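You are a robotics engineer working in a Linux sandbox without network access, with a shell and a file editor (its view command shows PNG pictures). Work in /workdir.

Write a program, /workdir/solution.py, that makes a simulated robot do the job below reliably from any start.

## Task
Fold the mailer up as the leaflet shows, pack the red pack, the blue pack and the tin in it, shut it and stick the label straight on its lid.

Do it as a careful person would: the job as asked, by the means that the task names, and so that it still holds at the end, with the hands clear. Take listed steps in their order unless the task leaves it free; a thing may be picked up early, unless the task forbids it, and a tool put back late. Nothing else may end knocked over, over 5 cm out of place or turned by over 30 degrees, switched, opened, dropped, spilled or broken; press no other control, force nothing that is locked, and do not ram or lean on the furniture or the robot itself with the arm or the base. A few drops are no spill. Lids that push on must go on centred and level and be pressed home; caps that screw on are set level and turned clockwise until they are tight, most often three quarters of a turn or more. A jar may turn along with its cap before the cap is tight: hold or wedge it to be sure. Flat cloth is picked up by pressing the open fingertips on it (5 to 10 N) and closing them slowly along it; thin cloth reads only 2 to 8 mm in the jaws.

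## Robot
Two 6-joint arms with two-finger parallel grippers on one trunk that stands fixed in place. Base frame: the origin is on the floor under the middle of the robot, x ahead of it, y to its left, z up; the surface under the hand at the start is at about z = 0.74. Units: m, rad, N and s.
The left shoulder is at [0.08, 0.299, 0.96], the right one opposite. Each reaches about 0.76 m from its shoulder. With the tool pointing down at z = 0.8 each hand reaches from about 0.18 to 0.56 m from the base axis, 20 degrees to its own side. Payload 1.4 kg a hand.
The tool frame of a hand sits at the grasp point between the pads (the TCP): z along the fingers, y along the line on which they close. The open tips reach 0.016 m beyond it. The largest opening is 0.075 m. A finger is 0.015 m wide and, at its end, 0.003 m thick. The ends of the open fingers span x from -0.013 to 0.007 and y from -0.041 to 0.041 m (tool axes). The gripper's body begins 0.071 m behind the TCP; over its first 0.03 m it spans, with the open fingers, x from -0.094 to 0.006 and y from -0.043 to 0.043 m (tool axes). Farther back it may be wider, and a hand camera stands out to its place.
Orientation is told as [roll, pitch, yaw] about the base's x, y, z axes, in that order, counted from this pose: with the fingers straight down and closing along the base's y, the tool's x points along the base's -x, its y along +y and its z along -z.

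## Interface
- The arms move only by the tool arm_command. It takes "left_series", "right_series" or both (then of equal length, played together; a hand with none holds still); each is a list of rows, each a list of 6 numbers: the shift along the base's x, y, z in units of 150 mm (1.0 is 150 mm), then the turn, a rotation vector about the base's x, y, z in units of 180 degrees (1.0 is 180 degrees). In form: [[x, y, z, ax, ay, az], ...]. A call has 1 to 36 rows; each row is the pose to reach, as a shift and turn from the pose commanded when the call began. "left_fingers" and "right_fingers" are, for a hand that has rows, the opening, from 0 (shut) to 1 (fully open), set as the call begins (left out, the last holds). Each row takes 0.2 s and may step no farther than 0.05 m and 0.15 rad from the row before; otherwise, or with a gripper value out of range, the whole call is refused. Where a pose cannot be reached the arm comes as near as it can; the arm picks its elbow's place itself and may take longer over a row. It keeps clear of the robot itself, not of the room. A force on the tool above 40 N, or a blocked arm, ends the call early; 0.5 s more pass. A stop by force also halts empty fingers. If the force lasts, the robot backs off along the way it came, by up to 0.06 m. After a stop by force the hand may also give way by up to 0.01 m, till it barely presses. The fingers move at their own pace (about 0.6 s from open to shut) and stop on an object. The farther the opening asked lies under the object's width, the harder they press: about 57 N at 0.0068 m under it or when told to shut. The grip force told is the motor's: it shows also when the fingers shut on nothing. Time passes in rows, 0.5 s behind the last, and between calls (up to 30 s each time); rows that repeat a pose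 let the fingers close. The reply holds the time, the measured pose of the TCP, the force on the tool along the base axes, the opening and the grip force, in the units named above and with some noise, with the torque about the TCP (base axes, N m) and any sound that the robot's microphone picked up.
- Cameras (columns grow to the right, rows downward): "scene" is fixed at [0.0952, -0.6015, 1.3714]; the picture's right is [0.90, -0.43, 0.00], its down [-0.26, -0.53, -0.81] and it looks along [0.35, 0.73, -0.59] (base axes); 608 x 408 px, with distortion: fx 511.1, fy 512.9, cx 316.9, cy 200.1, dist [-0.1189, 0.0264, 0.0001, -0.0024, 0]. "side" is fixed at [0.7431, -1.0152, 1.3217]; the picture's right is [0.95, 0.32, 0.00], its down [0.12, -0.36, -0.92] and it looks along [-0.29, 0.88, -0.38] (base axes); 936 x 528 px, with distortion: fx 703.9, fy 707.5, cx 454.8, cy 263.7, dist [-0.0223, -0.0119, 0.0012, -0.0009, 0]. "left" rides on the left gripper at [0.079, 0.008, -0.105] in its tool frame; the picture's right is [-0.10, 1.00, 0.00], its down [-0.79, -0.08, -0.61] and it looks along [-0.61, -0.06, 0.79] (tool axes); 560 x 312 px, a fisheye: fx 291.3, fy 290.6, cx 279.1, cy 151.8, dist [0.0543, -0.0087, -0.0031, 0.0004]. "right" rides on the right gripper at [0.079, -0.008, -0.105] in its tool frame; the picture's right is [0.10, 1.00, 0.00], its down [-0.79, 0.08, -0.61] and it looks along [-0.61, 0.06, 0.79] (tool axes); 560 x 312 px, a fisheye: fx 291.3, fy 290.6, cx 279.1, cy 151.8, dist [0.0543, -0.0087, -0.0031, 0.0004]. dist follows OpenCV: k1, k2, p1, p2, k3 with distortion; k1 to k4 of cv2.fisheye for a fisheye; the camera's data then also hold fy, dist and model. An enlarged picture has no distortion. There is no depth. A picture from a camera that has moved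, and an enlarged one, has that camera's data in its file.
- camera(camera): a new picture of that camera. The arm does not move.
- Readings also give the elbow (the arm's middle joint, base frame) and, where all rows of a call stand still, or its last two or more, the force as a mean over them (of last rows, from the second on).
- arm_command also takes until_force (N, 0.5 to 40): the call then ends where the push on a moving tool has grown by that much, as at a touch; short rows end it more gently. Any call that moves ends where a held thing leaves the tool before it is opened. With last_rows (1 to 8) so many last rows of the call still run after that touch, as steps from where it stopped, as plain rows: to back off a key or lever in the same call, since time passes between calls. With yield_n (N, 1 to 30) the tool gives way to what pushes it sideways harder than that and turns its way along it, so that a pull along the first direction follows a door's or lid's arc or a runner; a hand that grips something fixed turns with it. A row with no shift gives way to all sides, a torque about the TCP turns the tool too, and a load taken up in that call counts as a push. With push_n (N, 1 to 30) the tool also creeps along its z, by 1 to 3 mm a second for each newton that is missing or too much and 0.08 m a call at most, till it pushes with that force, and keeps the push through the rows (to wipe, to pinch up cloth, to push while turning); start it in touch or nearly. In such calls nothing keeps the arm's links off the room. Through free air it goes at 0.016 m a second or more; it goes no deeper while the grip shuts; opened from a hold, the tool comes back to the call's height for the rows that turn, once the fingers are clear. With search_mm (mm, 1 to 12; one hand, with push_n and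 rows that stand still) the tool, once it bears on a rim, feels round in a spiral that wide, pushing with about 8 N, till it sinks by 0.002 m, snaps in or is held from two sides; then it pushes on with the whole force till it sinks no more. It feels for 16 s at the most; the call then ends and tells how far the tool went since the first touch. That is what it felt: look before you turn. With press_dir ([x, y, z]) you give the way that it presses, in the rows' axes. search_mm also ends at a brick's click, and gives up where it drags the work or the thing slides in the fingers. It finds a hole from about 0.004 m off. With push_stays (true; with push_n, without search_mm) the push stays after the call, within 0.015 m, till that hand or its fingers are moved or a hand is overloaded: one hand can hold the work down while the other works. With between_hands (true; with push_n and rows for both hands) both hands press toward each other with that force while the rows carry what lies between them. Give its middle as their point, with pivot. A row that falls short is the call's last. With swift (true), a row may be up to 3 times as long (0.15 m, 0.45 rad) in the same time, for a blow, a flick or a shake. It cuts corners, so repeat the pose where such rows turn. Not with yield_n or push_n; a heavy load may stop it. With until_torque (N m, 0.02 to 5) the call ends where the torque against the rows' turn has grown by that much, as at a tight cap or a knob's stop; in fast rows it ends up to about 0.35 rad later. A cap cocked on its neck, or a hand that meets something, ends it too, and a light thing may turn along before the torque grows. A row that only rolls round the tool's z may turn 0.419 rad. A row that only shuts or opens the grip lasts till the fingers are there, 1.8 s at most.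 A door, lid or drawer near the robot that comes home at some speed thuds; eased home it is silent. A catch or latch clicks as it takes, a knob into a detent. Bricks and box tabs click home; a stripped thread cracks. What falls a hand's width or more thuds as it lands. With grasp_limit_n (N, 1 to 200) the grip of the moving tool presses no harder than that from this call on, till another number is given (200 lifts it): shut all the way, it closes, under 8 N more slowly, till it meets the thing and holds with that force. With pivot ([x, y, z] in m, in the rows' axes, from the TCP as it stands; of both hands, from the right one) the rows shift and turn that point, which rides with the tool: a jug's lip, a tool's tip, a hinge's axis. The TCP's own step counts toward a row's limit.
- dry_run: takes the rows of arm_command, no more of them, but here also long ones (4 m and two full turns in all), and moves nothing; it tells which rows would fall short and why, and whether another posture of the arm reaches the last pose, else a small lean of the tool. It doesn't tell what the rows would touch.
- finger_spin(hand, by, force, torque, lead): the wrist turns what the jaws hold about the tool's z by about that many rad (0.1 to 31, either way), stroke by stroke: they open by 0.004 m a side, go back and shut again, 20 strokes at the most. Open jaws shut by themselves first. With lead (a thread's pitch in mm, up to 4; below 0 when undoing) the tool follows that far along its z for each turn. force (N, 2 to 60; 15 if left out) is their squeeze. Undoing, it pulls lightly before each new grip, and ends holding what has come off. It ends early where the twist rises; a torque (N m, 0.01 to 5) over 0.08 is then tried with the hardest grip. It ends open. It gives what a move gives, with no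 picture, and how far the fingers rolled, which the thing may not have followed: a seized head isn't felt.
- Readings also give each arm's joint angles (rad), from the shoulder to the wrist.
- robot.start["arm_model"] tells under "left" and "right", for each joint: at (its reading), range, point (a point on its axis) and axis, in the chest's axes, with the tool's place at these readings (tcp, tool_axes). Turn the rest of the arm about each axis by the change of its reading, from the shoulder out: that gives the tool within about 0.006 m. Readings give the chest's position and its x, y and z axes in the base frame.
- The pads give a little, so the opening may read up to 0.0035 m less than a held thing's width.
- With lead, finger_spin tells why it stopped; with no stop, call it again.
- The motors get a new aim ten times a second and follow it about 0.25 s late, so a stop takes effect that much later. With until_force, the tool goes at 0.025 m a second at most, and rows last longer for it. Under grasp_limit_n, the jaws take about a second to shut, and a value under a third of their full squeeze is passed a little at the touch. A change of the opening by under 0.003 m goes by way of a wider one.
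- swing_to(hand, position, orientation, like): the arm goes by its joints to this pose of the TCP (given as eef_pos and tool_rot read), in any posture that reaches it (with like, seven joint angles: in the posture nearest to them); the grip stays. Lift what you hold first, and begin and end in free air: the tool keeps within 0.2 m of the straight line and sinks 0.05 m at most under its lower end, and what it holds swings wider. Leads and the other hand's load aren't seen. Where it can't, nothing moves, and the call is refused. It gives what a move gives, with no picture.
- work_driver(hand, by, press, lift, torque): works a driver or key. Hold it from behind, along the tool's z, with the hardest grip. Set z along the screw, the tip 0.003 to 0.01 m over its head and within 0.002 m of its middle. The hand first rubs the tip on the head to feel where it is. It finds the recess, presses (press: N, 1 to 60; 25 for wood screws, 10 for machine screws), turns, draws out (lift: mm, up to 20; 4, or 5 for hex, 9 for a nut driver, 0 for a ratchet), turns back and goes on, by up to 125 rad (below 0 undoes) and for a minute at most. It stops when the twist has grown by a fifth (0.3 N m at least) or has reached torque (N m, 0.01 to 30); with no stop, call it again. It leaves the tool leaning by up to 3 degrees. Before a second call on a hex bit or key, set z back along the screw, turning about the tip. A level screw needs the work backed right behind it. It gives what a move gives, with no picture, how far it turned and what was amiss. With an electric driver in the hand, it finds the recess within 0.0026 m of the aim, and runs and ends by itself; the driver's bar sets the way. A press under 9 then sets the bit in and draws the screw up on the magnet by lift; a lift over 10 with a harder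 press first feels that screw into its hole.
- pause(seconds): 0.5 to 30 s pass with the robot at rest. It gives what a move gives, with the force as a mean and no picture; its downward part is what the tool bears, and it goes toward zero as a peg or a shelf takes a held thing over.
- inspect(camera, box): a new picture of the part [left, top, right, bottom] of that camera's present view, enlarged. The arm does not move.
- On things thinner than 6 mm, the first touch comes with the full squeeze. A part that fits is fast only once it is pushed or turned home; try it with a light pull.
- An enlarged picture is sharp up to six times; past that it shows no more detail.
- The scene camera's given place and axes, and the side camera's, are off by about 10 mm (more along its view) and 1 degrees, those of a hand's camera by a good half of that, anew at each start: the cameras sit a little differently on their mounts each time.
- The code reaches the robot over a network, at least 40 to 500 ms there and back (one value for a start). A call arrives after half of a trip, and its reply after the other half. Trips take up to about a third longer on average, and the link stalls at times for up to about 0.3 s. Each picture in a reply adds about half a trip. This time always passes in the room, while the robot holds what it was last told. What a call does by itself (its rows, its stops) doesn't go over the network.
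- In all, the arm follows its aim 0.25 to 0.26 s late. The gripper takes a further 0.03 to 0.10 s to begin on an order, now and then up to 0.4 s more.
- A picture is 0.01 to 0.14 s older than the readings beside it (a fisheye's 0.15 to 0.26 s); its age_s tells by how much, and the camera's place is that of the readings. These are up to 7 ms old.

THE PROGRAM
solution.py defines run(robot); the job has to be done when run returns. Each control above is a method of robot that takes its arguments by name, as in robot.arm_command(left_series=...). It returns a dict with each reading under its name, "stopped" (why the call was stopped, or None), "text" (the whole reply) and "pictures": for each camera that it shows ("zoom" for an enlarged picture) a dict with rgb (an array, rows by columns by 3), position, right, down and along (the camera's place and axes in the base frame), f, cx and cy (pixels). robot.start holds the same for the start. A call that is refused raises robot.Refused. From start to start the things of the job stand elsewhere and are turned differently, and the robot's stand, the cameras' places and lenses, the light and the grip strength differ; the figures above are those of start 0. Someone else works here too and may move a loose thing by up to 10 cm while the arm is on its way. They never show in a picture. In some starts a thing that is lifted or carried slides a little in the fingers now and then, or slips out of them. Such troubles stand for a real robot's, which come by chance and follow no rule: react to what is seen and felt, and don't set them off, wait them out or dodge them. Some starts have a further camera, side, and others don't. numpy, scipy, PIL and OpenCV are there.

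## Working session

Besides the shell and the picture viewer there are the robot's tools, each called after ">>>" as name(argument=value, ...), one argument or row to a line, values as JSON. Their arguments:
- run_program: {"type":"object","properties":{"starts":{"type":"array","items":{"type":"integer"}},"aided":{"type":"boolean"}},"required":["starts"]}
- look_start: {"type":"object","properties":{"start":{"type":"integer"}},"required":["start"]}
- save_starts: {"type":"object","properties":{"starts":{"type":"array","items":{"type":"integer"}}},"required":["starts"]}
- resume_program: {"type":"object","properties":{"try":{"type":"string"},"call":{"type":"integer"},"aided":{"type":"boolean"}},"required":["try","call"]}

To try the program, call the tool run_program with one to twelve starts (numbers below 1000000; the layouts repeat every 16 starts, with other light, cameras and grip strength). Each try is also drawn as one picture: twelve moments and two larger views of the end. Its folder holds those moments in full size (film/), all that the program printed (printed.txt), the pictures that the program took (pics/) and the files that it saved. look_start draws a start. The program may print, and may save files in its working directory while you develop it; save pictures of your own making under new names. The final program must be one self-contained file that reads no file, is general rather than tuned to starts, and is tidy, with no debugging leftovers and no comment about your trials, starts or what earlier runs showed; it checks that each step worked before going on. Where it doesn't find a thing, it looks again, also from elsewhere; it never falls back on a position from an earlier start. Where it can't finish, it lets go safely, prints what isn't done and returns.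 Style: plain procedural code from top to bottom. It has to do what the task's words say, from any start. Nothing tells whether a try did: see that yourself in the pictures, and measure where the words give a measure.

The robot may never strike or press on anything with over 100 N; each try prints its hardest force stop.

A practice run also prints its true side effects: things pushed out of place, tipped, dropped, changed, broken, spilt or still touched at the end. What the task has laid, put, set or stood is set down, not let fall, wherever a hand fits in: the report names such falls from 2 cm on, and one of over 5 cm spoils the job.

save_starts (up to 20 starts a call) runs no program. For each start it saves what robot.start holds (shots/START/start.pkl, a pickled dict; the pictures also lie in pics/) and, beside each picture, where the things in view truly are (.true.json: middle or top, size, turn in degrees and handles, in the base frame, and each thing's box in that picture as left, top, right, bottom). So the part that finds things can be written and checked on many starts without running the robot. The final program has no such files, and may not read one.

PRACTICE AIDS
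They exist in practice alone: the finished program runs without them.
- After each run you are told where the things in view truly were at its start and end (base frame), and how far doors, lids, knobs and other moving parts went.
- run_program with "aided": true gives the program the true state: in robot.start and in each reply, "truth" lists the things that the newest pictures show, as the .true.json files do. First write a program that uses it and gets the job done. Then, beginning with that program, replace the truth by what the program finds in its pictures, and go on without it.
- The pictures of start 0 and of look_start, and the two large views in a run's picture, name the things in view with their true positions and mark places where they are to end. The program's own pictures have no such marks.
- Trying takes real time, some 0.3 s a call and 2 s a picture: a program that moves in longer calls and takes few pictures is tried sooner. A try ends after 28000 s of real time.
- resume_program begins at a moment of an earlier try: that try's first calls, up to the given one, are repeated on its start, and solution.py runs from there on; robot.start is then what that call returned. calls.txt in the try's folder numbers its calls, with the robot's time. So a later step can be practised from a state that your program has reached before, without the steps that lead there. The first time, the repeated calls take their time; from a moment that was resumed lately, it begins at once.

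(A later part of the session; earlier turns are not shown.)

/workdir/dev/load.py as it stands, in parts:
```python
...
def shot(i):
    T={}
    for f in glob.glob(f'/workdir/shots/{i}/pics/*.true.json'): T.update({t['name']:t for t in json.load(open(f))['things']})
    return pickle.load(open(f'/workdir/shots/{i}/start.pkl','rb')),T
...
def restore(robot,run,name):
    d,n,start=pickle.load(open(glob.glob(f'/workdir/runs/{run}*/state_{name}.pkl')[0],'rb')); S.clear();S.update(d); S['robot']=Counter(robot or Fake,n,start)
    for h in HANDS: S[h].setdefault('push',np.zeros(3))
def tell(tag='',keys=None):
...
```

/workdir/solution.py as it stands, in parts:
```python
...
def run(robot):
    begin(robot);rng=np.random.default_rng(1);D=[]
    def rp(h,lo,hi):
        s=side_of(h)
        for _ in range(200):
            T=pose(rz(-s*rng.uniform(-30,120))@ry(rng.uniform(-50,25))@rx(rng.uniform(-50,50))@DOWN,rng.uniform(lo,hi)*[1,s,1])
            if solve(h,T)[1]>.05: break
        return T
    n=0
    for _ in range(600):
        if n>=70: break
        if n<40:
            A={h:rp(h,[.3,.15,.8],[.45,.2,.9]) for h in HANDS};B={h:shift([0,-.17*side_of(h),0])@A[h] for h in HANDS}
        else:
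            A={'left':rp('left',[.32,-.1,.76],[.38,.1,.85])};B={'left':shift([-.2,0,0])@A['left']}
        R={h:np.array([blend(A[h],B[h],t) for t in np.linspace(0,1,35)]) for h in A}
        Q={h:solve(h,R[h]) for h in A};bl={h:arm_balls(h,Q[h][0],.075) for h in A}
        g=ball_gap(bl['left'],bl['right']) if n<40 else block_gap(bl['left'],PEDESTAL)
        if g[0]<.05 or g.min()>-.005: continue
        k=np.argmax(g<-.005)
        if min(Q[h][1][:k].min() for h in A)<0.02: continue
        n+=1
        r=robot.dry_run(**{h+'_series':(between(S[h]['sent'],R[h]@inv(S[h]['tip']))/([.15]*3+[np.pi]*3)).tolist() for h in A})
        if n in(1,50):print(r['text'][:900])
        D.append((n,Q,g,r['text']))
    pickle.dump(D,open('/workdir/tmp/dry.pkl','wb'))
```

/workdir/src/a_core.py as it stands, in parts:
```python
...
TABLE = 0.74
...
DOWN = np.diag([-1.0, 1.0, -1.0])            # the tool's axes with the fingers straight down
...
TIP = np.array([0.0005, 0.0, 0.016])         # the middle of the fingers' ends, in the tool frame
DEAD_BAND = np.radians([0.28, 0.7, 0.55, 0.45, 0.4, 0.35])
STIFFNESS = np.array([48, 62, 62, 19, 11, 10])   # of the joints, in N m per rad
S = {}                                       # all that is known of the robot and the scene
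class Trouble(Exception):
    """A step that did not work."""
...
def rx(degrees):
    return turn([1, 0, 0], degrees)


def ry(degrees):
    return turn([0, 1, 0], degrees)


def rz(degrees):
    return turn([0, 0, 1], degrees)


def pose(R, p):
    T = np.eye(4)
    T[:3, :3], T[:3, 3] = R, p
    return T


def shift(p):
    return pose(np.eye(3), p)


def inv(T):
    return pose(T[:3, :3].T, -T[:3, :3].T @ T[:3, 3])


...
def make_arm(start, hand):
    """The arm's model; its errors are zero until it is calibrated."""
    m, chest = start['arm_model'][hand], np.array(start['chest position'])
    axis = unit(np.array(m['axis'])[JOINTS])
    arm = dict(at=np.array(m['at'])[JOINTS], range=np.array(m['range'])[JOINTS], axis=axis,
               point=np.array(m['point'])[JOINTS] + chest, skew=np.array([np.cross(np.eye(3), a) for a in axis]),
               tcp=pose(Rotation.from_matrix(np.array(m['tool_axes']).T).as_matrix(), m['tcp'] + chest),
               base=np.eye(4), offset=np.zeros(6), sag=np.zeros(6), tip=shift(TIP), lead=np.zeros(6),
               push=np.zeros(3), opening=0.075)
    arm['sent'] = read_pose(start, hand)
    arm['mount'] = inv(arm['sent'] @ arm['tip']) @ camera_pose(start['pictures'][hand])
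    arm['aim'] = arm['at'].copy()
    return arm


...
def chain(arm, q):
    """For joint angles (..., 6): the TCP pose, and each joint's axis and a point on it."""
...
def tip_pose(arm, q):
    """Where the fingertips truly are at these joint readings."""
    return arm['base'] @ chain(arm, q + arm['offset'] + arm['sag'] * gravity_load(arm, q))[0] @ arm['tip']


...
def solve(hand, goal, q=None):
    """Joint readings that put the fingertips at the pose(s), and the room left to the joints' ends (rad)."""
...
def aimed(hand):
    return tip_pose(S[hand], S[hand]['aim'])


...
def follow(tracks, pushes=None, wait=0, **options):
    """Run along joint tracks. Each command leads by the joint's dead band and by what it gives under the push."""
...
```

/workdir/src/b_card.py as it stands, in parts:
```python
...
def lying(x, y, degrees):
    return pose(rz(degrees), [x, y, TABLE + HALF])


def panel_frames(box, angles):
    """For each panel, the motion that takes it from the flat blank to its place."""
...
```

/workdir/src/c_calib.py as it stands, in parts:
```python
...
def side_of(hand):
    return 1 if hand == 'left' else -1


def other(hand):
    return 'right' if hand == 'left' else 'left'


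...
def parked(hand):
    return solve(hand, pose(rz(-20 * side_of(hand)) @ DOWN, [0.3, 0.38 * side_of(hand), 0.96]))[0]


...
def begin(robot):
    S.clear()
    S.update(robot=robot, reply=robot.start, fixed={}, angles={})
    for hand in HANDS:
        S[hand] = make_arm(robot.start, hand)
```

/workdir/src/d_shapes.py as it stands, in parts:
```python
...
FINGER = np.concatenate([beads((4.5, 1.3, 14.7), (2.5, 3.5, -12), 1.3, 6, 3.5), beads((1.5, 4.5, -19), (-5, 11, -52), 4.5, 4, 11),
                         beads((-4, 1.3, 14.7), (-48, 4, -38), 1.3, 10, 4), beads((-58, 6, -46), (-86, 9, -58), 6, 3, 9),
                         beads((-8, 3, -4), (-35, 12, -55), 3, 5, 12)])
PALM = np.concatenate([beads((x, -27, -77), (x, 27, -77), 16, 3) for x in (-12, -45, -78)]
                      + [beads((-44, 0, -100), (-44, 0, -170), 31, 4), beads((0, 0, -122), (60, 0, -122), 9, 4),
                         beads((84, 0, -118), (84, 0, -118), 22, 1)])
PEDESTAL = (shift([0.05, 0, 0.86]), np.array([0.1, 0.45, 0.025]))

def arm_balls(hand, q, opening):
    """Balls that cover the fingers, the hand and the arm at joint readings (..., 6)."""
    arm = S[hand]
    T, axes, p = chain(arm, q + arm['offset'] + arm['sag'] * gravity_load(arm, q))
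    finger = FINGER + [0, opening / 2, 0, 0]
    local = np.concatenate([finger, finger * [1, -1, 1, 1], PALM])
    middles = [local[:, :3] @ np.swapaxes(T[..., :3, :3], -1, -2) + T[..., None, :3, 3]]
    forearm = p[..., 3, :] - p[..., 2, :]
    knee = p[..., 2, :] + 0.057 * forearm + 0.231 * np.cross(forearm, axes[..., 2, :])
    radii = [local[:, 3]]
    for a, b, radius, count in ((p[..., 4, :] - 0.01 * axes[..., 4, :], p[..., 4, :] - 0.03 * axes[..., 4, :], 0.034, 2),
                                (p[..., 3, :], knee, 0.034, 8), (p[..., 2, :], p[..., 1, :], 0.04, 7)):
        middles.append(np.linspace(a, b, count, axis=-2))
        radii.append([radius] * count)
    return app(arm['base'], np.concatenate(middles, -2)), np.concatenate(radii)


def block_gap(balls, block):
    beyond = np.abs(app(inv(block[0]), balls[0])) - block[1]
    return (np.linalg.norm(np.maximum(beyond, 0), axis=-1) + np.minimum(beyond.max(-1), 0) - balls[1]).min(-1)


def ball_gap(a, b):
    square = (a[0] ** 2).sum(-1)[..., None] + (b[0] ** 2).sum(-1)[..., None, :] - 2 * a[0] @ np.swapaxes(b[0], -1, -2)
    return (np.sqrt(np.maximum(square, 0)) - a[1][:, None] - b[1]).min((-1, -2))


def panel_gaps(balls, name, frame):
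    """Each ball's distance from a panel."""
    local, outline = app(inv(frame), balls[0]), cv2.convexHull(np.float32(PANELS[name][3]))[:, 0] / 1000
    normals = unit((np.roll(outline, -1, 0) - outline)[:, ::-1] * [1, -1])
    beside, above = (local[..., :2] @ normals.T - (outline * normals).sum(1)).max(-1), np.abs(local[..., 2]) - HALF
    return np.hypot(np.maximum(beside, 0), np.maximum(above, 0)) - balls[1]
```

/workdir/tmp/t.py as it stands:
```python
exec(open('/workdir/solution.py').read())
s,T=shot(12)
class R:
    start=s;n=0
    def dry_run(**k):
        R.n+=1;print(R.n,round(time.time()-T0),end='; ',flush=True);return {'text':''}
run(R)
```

```bash
cd /workdir; sed -i 's/^        if g\[0\]<.05 or/        if n>=40 and _%50==0: print(g[::8],Q["left"][1][::8])\n&/' solution.py; timeout 40 python3 tmp/t.py | tail -n 4
```

```text
[ 0.03  0.03  0.03 -0.   -0.03] [0.67 0.77 0.85 0.77 0.65]
[ 0.03  0.03  0.03  0.01 -0.03] [0.75 0.56 0.39 0.23 0.11]
[ 0.03  0.03  0.03  0.03 -0.01] [0.12 0.31 0.46 0.6  0.74]
[ 0.03  0.03 -0.01 -0.04 -0.04] [1.05 0.98 0.94 0.94 0.95]
```

```bash
cd /workdir; sed -i '/_%50==0/d; s/if g\[0\]<.05 or/if g[0]<(.05 if n<40 else .028) or/' solution.py; timeout 40 python3 tmp/t.py | tail -c 50
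```

```text
; 63 1; 64 1; 65 1; 66 1; 67 1; 68 1; 69 1; 70 1; 
```

>>> run_program(
  starts=[12],
  aided=true,
)

```text
start 12: the program ran to its end; ended at 31 s after 70 calls; force stops 0; side effects: none; picture: runs/024_start12/film.png
truly, at the start (base frame, m): mailer middle [0.352, 0.043, 0.741], turned -74.0 degrees; red pack middle [0.355, 0.411, 0.751], turned -101.0 degrees; mailer inside top [0.356, 0.044, 0.743], turned -74.0 degrees; blue pack middle [0.44, 0.308, 0.751], turned 23.0 degrees; tin middle [0.558, 0.309, 0.75], turned 139.0 degrees; label middle [0.511, -0.24, 0.815], turned -55.0 degrees; mailer right front ear middle [0.304, -0.093, 0.741], turned to -0.0 degrees (shut 90.0, open 0.0); mailer front wall middle [0.27, 0.02, 0.741], turned to 0.0 degrees (shut 90.0, open 0.0); mailer right outer wall middle [0.387, -0.077, 0.741], turned to -0.0 degrees (shut 90.0, open 0.0); mailer right wall top middle [0.396, -0.108, 0.741], turned to 0.0 degrees (shut 90.0, open 0.0); mailer right inner wall middle [0.404, -0.139, 0.741], turned to 0.0 degrees (shut 90.0, open 0.0); mailer left inner wall middle [0.3, 0.225, 0.741], turned to 0.0 degrees (shut 90.0, open 0.0); mailer left wall top middle [0.309, 0.194, 0.741], turned to 0.0 degrees (shut 90.0, open 0.0); mailer left front ear middle [0.239, 0.133, 0.741], turned to -0.0 degrees (shut 90.0, open 0.0); mailer left outer wall middle [0.318, 0.163, 0.741], turned to -0.0 degrees (shut 90.0, open 0.0); mailer right back ear middle [0.465, -0.046, 0.741], turned to 0.0 degrees (shut 90.0, open 0.0)
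truly, at the end (base frame, m): mailer middle [0.352, 0.043, 0.741], turned -74.0 degrees; red pack middle [0.355, 0.411, 0.751], turned -101.0 degrees; mailer inside top [0.356, 0.044, 0.743], turned -74.0 degrees; blue pack middle [0.44, 0.308, 0.751], turned 23.0 degrees; tin middle [0.558, 0.309, 0.75], turned 139.0 degrees; label middle [0.511, -0.24, 0.815], turned -55.0 degrees; mailer right front ear middle [0.304, -0.093, 0.741], turned to -0.0 degrees (shut 90.0, open 0.0); mailer front wall middle [0.27, 0.02, 0.741], turned to 0.0 degrees (shut 90.0, open 0.0); mailer right outer wall middle [0.387, -0.077, 0.741], turned to -0.0 degrees (shut 90.0, open 0.0); mailer right wall top middle [0.396, -0.108, 0.741], turned to 0.0 degrees (shut 90.0, open 0.0); mailer right inner wall middle [0.404, -0.139, 0.741], turned to 0.0 degrees (shut 90.0, open 0.0); mailer left inner wall middle [0.3, 0.225, 0.741], turned to 0.0 degrees (shut 90.0, open 0.0); mailer left wall top middle [0.309, 0.194, 0.741], turned to 0.0 degrees (shut 90.0, open 0.0); mailer left front ear middle [0.239, 0.133, 0.741], turned to -0.0 degrees (shut 90.0, open 0.0); mailer left outer wall middle [0.318, 0.163, 0.741], turned to -0.0 degrees (shut 90.0, open 0.0); mailer right back ear middle [0.465, -0.046, 0.741], turned to 0.0 degrees (shut 90.0, open 0.0)
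truly, parts that move: mailer right front ear turns from 90 (shut) to 0 (open) degrees: -0 at the start, -0 to -0 on the way, -0 at the end; mailer front wall turns from 90 (shut) to 0 (open) degrees: 0 at the start, 0 to 0 on the way, 0 at the end; mailer right outer wall turns from 90 (shut) to 0 (open) degrees: -0 at the start, -0 to -0 on the way, -0 at the end; mailer right wall top turns from 90 (shut) to 0 (open) degrees: 0 at the start, 0 to 0 on the way, 0 at the end; mailer right inner wall turns from 90 (shut) to 0 (open) degrees: 0 at the start, 0 to 0 on the way, 0 at the end; mailer left inner wall turns from 90 (shut) to 0 (open) degrees: 0 at the start, 0 to 0 on the way, 0 at the end; mailer left wall top turns from 90 (shut) to 0 (open) degrees: 0 at the start, 0 to 0 on the way, 0 at the end; mailer left front ear turns from 90 (shut) to 0 (open) degrees: -0 at the start, -0 to -0 on the way, -0 at the end
every row is in reach
left hand would fall short: row 31, 32, 33, 34, 35 (row 31: the arm would meet the robot's body; short by 0.008 m and 0.0 rad; no clear posture reaches the last pose from here)
```

```bash
cd /workdir; cat > tmp/s.py <<'E'
exec(open('/workdir/dev/load.py').read())
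import re
s,T=shot(12)
class R: start=s
begin(R)
D=pickle.load(open('tmp/dry.pkl','rb'))
print([d[3][:300] for d in D if 'meet' in d[3]][0])
for n,Q,g,t in D:
    m=re.findall(r"row (\d+): the arm would meet (the \w+)",t)
    if not m: print(n,'none %.0f'%(g.min()*1000),t[:30],end=' | ');continue
    k=min(int(a) for a,b in m)-1
    bl={h:arm_balls(h,Q[h][0][k],.075) for h in Q}
    if len(bl)==2:
        d=np.linalg.norm(bl['left'][0][:,None]-bl['right'][0],axis=2)-bl['left'][1][:,None]-bl['right'][1];w=np.array(np.unravel_index(d.argmin(),d.shape))
    else:
        j=np.argmin([block_gap((c[None],r),PEDESTAL) for c,r in zip(*bl['left'])]);w=(int(j),bl['left'][0][j])
    print(n,k,m[0][1][4:7],'%.0f'%(g[k]*1000),w,end=' | ')
E
python3 tmp/s.py
```

```text
left hand would fall short: row 26 (row 26: the arm would meet the other arm; short by 0.005 m and 0.0 rad; no clear posture reaches the last pose from here; it does with the tool turned by [-0.262, 0.297, -0.349] rad about the base axes)
1 none -59 every row is in reach | 2 25 oth 15 [55 27] | 3 none -10 every row is in reach | 4 18 oth 22 [74 22] | 5 none -36 every row is in reach | 6 none -55 every row is in reach | 7 none -61 every row is in reach | 8 none -25 every row is in reach | 9 none -43 every row is in reach | 10 none -57 left hand would fall short: ro | 11 none -15 every row is in reach | 12 24 oth -15 [49 58] | 13 none -32 every row is in reach | 14 23 oth -3 [59 22] | 15 none -45 every row is in reach | 16 none -22 every row is in reach | 17 none -16 every row is in reach | 18 14 oth 35 [50 64] | 19 none -41 every row is in reach | 20 none -31 every row is in reach | 21 0 rob 226 [74  9] | 22 none -12 every row is in reach | 23 none -53 right hand would fall short: r | 24 none -43 every row is in reach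 | 25 none -36 right hand would fall short: r | 26 14 oth 24 [50 50] | 27 none -47 every row is in reach | 28 19 oth 8 [74 50] | 29 none -30 every row is in reach | 30 18 oth 13 [74 20] | 31 none -49 every row is in reach | 32 none -25 every row is in reach | 33 none -8 every row is in reach | 34 20 oth -35 [73 63] | 35 none -29 every row is in reach | 36 none -61 right hand would fall short: r | 37 none -41 right hand would fall short: r | 38 none -26 every row is in reach | 39 none -51 left hand would fall short: ro | 40 9 oth -7 [74 75] | 41 8 oth 35 (90, array([0.07, 0.29, 0.96])) | 42 26 rob 6 (9, array([0.17, 0.09, 0.89])) | 43 0 oth 35 (90, array([0.07, 0.28, 0.96])) | 44 24 rob 9 (28, array([0.16, 0.08, 0.86])) | 45 0 oth 35 (90, array([0.07, 0.28, 0.96])) | 46 0 oth 35 (90, array([0.08, 0.29, 0.96])) | 47 0 oth 35 (90, array([0.08, 0.29, 0.96])) | 48 0 oth 35 (90, array([0.07, 0.28, 0.96])) | 49 0 oth 35 (90, array([0.08, 0.29, 0.96])) | 50 30 rob 11 (39, array([0.16, 0.03, 0.83])) | 51 0 oth 35 (90, array([0.07, 0.29, 0.96])) | 52 0 oth 35 (68, array([0.22, 0.03, 0.89])) | 53 0 oth 35 (90, array([0.07, 0.28, 0.96])) | 54 26 rob 10 (28, array([0.16, 0.07, 0.84])) | 55 0 oth 35 (90, array([0.07, 0.29, 0.96])) | 56 0 oth 35 (90, array([0.07, 0.29, 0.96])) | 57 12 rob 7 (73, array([0.18, 0.21, 0.86])) | 58 0 oth 35 (90, array([0.07, 0.28, 0.96])) | 59 26 rob 18 (31, array([0.17, 0.08, 0.82])) | 60 30 rob -6 (73, array([0.11, 0.14, 0.9 ])) | 61 0 oth 35 (90, array([0.07, 0.28, 0.96])) | 62 24 rob -1 (55, array([0.16, 0.03, 0.89])) | 63 0 oth 35 (90, array([0.07, 0.29, 0.96])) | 64 0 oth 35 (90, array([0.07, 0.28, 0.96])) | 65 0 oth 31 (73, array([0.2 , 0.1 , 0.84])) | 66 29 rob -1 (73, array([0.17, 0.16, 0.88])) | 67 28 rob 5 (73, array([0.14, 0.13, 0.91])) | 68 2 oth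 35 (90, array([0.08, 0.29, 0.96])) | 69 0 oth 35 (90, array([0.07, 0.28, 0.96])) | 70 0 oth 35 (90, array([0.07, 0.28, 0.96])) | 
```

```bash
cd /workdir; python3 - <<'E'
s=open('tmp/s.py').read().split("print([d[3]")[0]
exec(s)
for n,Q,g,t in D:
  for h in Q:
    m=re.findall(h+r" hand would[^(]*\(row (\d+): the arm would meet the other",t)
    g=ball_gap(arm_balls(h,Q[h][0],.075),arm_balls(other(h),S[other(h)]['aim'],.075))
    if m and int(m[0])>1: print('hit %.0f'%(g[int(m[0])-1]*1000),end=' ')
    elif not m and g.min()<.04: print('free %.0f'%(g.min()*1000),end=' ')
E
```

```text
free -60 hit 8 free -41 hit -21 free -12 free -9 free 21 free -49 free -53 hit 54 free 17 hit -32 free -8 free 22 free -40 hit 174 free -5 free -18 free -36 free -24 free -36 free -45 free -53 hit -1 free -53 hit -33 free -43 hit -19 free -20 free -36 free -7 hit -49 free -61 free 5 free 15 free -33 free -24 free -58 hit 19 hit 32 free 3 free 30 free 20 free 1 free 27 hit 34 
```

```bash
cd /workdir
sed -i 's/\[48, 62, 62, 19, 11, 10\]/[52, 75, 70, 21, 11, 10]/' src/a_core.py
cat >> src/d_shapes.py <<'E'


def clearances(hand, q, opening, angles):
    """The arm's distances from the mailer, the table, other things and the robot itself, at joint readings (..., 6)."""
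    balls, partner = arm_balls(hand, q, opening), S[other(hand)]
    frames = panel_frames(S['box'], angles)
    near = (balls[0][..., :-10, :], balls[1][:-10])
    return dict(mailer=np.min([panel_gaps(near, name, frames[name]).min(-1) for name in PANELS], 0),
                table=(near[0][..., 2] - near[1]).min(-1) - TABLE,
                things=np.min([block_gap(near, block) for block in [MAST, *S['things'].values()]], 0),
                pedestal=block_gap(near, PEDESTAL) - 0.01,
                partner=ball_gap(balls, arm_balls(other(hand), partner['aim'], partner['opening'])) - 0.015)
E
python3 - <<'E'
s=open('src/d_shapes.py').read()
s=s.replace("\n\n\ndef arm_balls","\nMAST = (shift([0, 0, 1.2]), np.array([0.04, 0.04, 0.35]))\n\n\ndef arm_balls")
s=s.replace("finger * [1, -1, 1, 1], PALM])","finger * [1, -1, 1, 1], PALM * [1, 1 + 11 * opening, 1, 1], arm['load']])")
open('src/d_shapes.py','w').write(s)
s=open('src/a_core.py').read()
s=s.replace("push=np.zeros(3), opening=0.075)","push=np.zeros(3), opening=0.075, load=np.zeros((0, 4)))")
open('src/a_core.py','w').write(s)
s=open('src/c_calib.py').read()
s=s.replace("fixed={}, angles={})","fixed={}, angles={}, things={}, sounds=[])")
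open('src/c_calib.py','w').write(s)
s=open('dev/load.py').read()
s=s.replace("S[h].setdefault('push',np.zeros(3))","S[h].setdefault('push',np.zeros(3));S[h].setdefault('load',np.zeros((0,4)))\n    S.setdefault('things',{});S.setdefault('sounds',[])")
open('dev/load.py','w').write(s)
E
cat > src/e_tools.py <<'E'
# ---------------------------------------------------------------- getting about

def at(hand, u, v, w, yaw=0, back=0, out=0):
    """A fingertip pose in the mailer's frame (mm, degrees), mirrored for the right hand.

    With all angles zero the fingers point down and close along v, with the camera toward -u.
    After the yaw the wrist leans toward the lid by 'back' and to the hand's own side by 'out'."""
    s = side_of(hand)
    return S['box'] @ pose(rx(-s * out) @ ry(back) @ rz(s * yaw) @ DOWN, np.array([u, s * v, w]) / 1000)


def way(hand, u, v, w):
    """A vector of the mailer's frame, mirrored for the right hand, in base axes."""
    return S['box'][:3, :3] @ [u, side_of(hand) * v, w]


def raised(T, height):
    return shift([0, 0, height]) @ T


def touching(T, *directions):
    """Draw the pose back until the shut fingers' corners, not their middle, reach its place."""
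    for d in directions:
        T = shift(-np.abs(d @ T[:3, :2]) @ [0.0055, 0.0025] * np.asarray(d)) @ T
    return T


def carried(panel, angles):
    """The motion of whatever clings to a panel, from the flat blank to these angles."""
    return panel_frames(S['box'], angles)[panel] @ inv(S['box'])


def least_clearance(hand, q):
    return np.min(list(clearances(hand, q, S[hand]['opening'], S['angles']).values()), 0)


def joint_track(postures, step):
    lengths = np.r_[0, np.cumsum(np.abs(np.diff(postures, axis=0) * [1.5, 1.5, 1.2, 1, 1, 0.7]).max(1) + 1e-9)]
    marks = lengths[-1] * (1 - np.cos(np.linspace(0.6, np.pi - 0.3, 3 + int(lengths[-1] / step)))) / 2
    marks = (marks - marks[0]) / (marks[-1] - marks[0]) * lengths[-1]
    return np.array([np.interp(marks, lengths, column) for column in np.transpose(postures)]).T


def go(hand, T, opening=None):
    """Take a hand through free air to a pose, by way of up to two other postures."""
    arm, rng = S[hand], np.random.default_rng(0)
    arm['opening'] = arm['opening'] if opening is None else opening
    goal, room = solve(hand, T)
    if room < -0.08:
        raise Trouble(f'the {hand} hand cannot reach {T[:3, 3].round(3)}')
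    ends = np.array([arm['aim'], goal])
    end_gaps, end_places = least_clearance(hand, ends) - 0.002, tip_pose(arm, ends)[:, :3, 3]

    def spare(postures):
        track = joint_track(postures, 0.07)
        away = np.linalg.norm(tip_pose(arm, track)[:, None, :3, 3] - end_places, axis=2)
        return (least_clearance(hand, track) - np.minimum(0.02, (end_gaps + 0.12 * away).min(1))).min()
    routes, best = [ends], (-np.inf, ends)
    for spread in (0.04, 0.08, 0.12, 0.17):
        offsets = spread * np.r_[[[0, 0, 1]], rng.uniform([-1, -0.3, 0.2], [0.4, 1, 1.2], (5, 3))] * [1, side_of(hand), 1]
        stops, room = solve(hand, [[shift(o) @ end for end in (aimed(hand), T)] for o in offsets], ends)
        for pair, fine in zip(stops, room > 0):
            routes += [[ends[0], *pair[use], ends[1]] for use in ([0], [1], [0, 1]) if fine[use].all()]
    for route in routes:
        best = max(best, (spare(route), route), key=lambda entry: entry[0])
        if best[0] > 0:
            break
    print('   go', hand, len(best[1]), round(best[0] * 1000)) if best[0] < 0 else None  #DEV
    if best[0] < -0.018:
        raise Trouble(f'the {hand} hand has no free way to {T[:3, 3].round(3)}')
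    follow({hand: joint_track(best[1], 0.16)[1:]})
E
cat > dev/opt.py <<'E'
LIMIT=500
exec(open('/workdir/dev/load.py').read())
class R0: start=shot(12)[0]
begin(R0)
BOXES=[(.35,.0,0),(.36,.12,-12),(.36,-.1,12),(.43,.1,10),(.43,-.08,-12),(.38,.05,15),(.38,0,-15)]
def optimise(states,holder,grid,hand='left',skip=()):
    """states: list of (angles,(u,v,w),push dir). Returns best orientation chain."""
    G=np.array([(y,a,b) for y in grid[0] for a in grid[1] for b in grid[2]]);costs=[];infos=[]
    for ang,p,d in states:
        S['box']=lying(*BOXES[0]);T=np.array([touching(at(hand,*p,*g),way(hand,*d)) for g in G]);L=inv(S['box'])@T
        loc=np.concatenate([FINGER,FINGER*[1,-1,1,1],PALM]);c=(loc[:,:3]-TIP)@np.swapaxes(T[:,:3,:3],1,2)+T[:,None,:3,3]
        F=panel_frames(S['box'],ang);dist=np.maximum(.016-loc[:,2],0)
        g=np.min([panel_gaps((c,loc[:,3]),n,F[n]) for n in PANELS]+[c[...,2]-loc[:,3]-TABLE-.025*(dist>.1)],0)
        m=(g/np.minimum(.016,.17*dist))[:,dist>.01].min(1)
        ok=np.nonzero(m>min(.3,m.max()-.3))[0];room=np.full(len(G),-1.);oth=room.copy();rs=[];os_=[]
        for b in BOXES:
            S['box']=lying(*b);S[other(hand)]['opening']=0;S[other(hand)]['aim']=solve(other(hand),at(other(hand),*holder))[0]
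            q,r=solve(hand,S['box']@L[ok]);rs.append(r);cl=clearances(hand,q,0,ang);bl=arm_balls(hand,q,0);F=panel_frames(S['box'],ang)
            wr=np.min([panel_gaps((bl[0][:,-17:-10],bl[1][-17:-10]),n,F[n]).min(1) for n in PANELS],0)
            os_.append(np.min([cl['pedestal']+.008,cl['partner']+.008,wr],0))
        room[ok]=np.min(rs,0);oth[ok]=np.min(os_,0)
        costs.append(20*np.maximum(1-m,0)**2+20*np.maximum(1-room/.15,0)**2*.3+10*np.maximum(1-oth/.016,0)**2);infos.append(np.c_[m,room,oth*1000])
    Rm=L[:,:3,:3].reshape(-1,9);D=np.arccos(np.clip((Rm@Rm.T-1)/2,-1,1))**2*3
    tot=costs[0];back=[]
    for c in costs[1:]: A=tot[:,None]+D;back.append(A.argmin(0));tot=A.min(0)+c
    k=[tot.argmin()]
    for b in back[::-1]: k.insert(0,b[k[0]])
    for i,j in enumerate(k): print(np.round(states[i][1]),G[j],infos[i][j])
def survey(hand,p,ang,op=0,holder=None):
    out=[]
    for b in BOXES:
        S['box']=lying(*b);o=other(hand);S[o]['opening']=0;S[o]['aim']=solve(o,at(o,*holder))[0] if holder else parked(o)
        q,r=solve(hand,at(hand,*p));cl=clearances(hand,q,op,ang);bl=arm_balls(hand,q,op);F=panel_frames(S['box'],ang)
        g={n:panel_gaps(bl,n,F[n]).min() for n in PANELS if n!='floor'}
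        out.append([r,min(g.values())*1000,cl['pedestal']*1000,cl['partner']*1000])
    return np.min(out,0)
E
cat > tmp/o1.py <<'E'
exec(open('/workdir/dev/opt.py').read())
up=dict(front=88,back=88)
done={**up,'front ear R':90,'back ear R':90,'outer R':90,'top R':90,'inner R':90}
for H in((-8,45,1.5,0,-25,15),(0,45,1.5,-30,-22,18),(0,45,1.5,-45,-20,22),(5,45,1.5,-60,-20,22),(0,50,1.5,-45,-22,18)):
    print(H,survey('right',H,done),survey('left',(-15,80,28,0,-25,0),up,.044,H),survey('left',(-15,75,60,0,-25,0),up,.044,H))
grid=(range(-150,76,15),range(-45,21,10),range(0,61,10))
H=(0,45,1.5,-40,-22,20)
for name,sg in(('front ear L',1),('back ear L',-1)):
    st=[]
    for a in(0,30,60,90,120,148):
        c,s=np.cos(np.radians(a)),np.sin(np.radians(a));d=np.array([sg*c,-s,0])
        st.append(({**up,name:a,**({'front ear L':0} if sg<0 else {'back ear L':86})},np.array([-sg*56.5+sg*40*s,92.5+40*c,18])-1.5*d,d))
    print(name);optimise(st,H,grid)
E
time python3 tmp/o1.py
```

```text
(-8, 45, 1.5, 0, -25, 15) [  0.64   4.6   27.42 195.78] [ 0.63 18.46 17.28 29.2 ] [ 0.68 19.57 18.39 16.72]
(0, 45, 1.5, -30, -22, 18) [  0.72  -0.99  40.55 184.85] [ 0.63 18.46 17.28 15.77] [ 0.68 19.57 18.39  6.66]
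(0, 45, 1.5, -45, -20, 22) [  0.72  -1.46  51.49 188.37] [ 0.63 18.46 17.28  9.18] [ 0.68 19.57 18.39 11.94]
(5, 45, 1.5, -60, -20, 22) [  0.7    2.73  68.9  180.52] [ 0.63 18.46 17.28 -0.83] [ 0.68 19.57 18.39  6.89]
(0, 50, 1.5, -45, -22, 18) [  0.69   3.56  47.8  179.26] [ 0.63 18.46 17.28  5.65] [ 0.68 19.57 18.39  5.64]
front ear L
[-58. 132.  18.] [45 -5 40] [ 0.57  0.29 20.81]
[-38. 128.  18.] [45 -5 40] [ 1.64  0.34 42.89]
[-23. 114.  18.] [45 -5 40] [ 1.83  0.35 62.32]
[-16.  94.  18.] [45 -5 40] [ 1.64  0.33 67.34]
[-21.  74.  18.] [45 -5 40] [ 1.64  0.28 50.74]
[-34.  59.  18.] [45 -5 40] [ 1.36  0.23 44.62]
back ear L
[ 58. 132.  18.] [ 45 -45  40] [ 0.36  0.06 24.64]
[ 38. 128.  18.] [45 -5 40] [ 1.04  0.52 93.57]
[ 23. 114.  18.] [ 45 -15  40] [ 2.    0.35 84.37]
[16. 94. 18.] [ 45 -25  40] [ 1.53  0.21 61.28]
[21. 74. 18.] [ 45 -25  40] [ 1.19  0.19 67.33]
[34. 59. 18.] [ 30 -35  50] [ 1.06  0.15 41.29]
real	0m9.085s
user	0m8.888s
sys	0m0.316s
```

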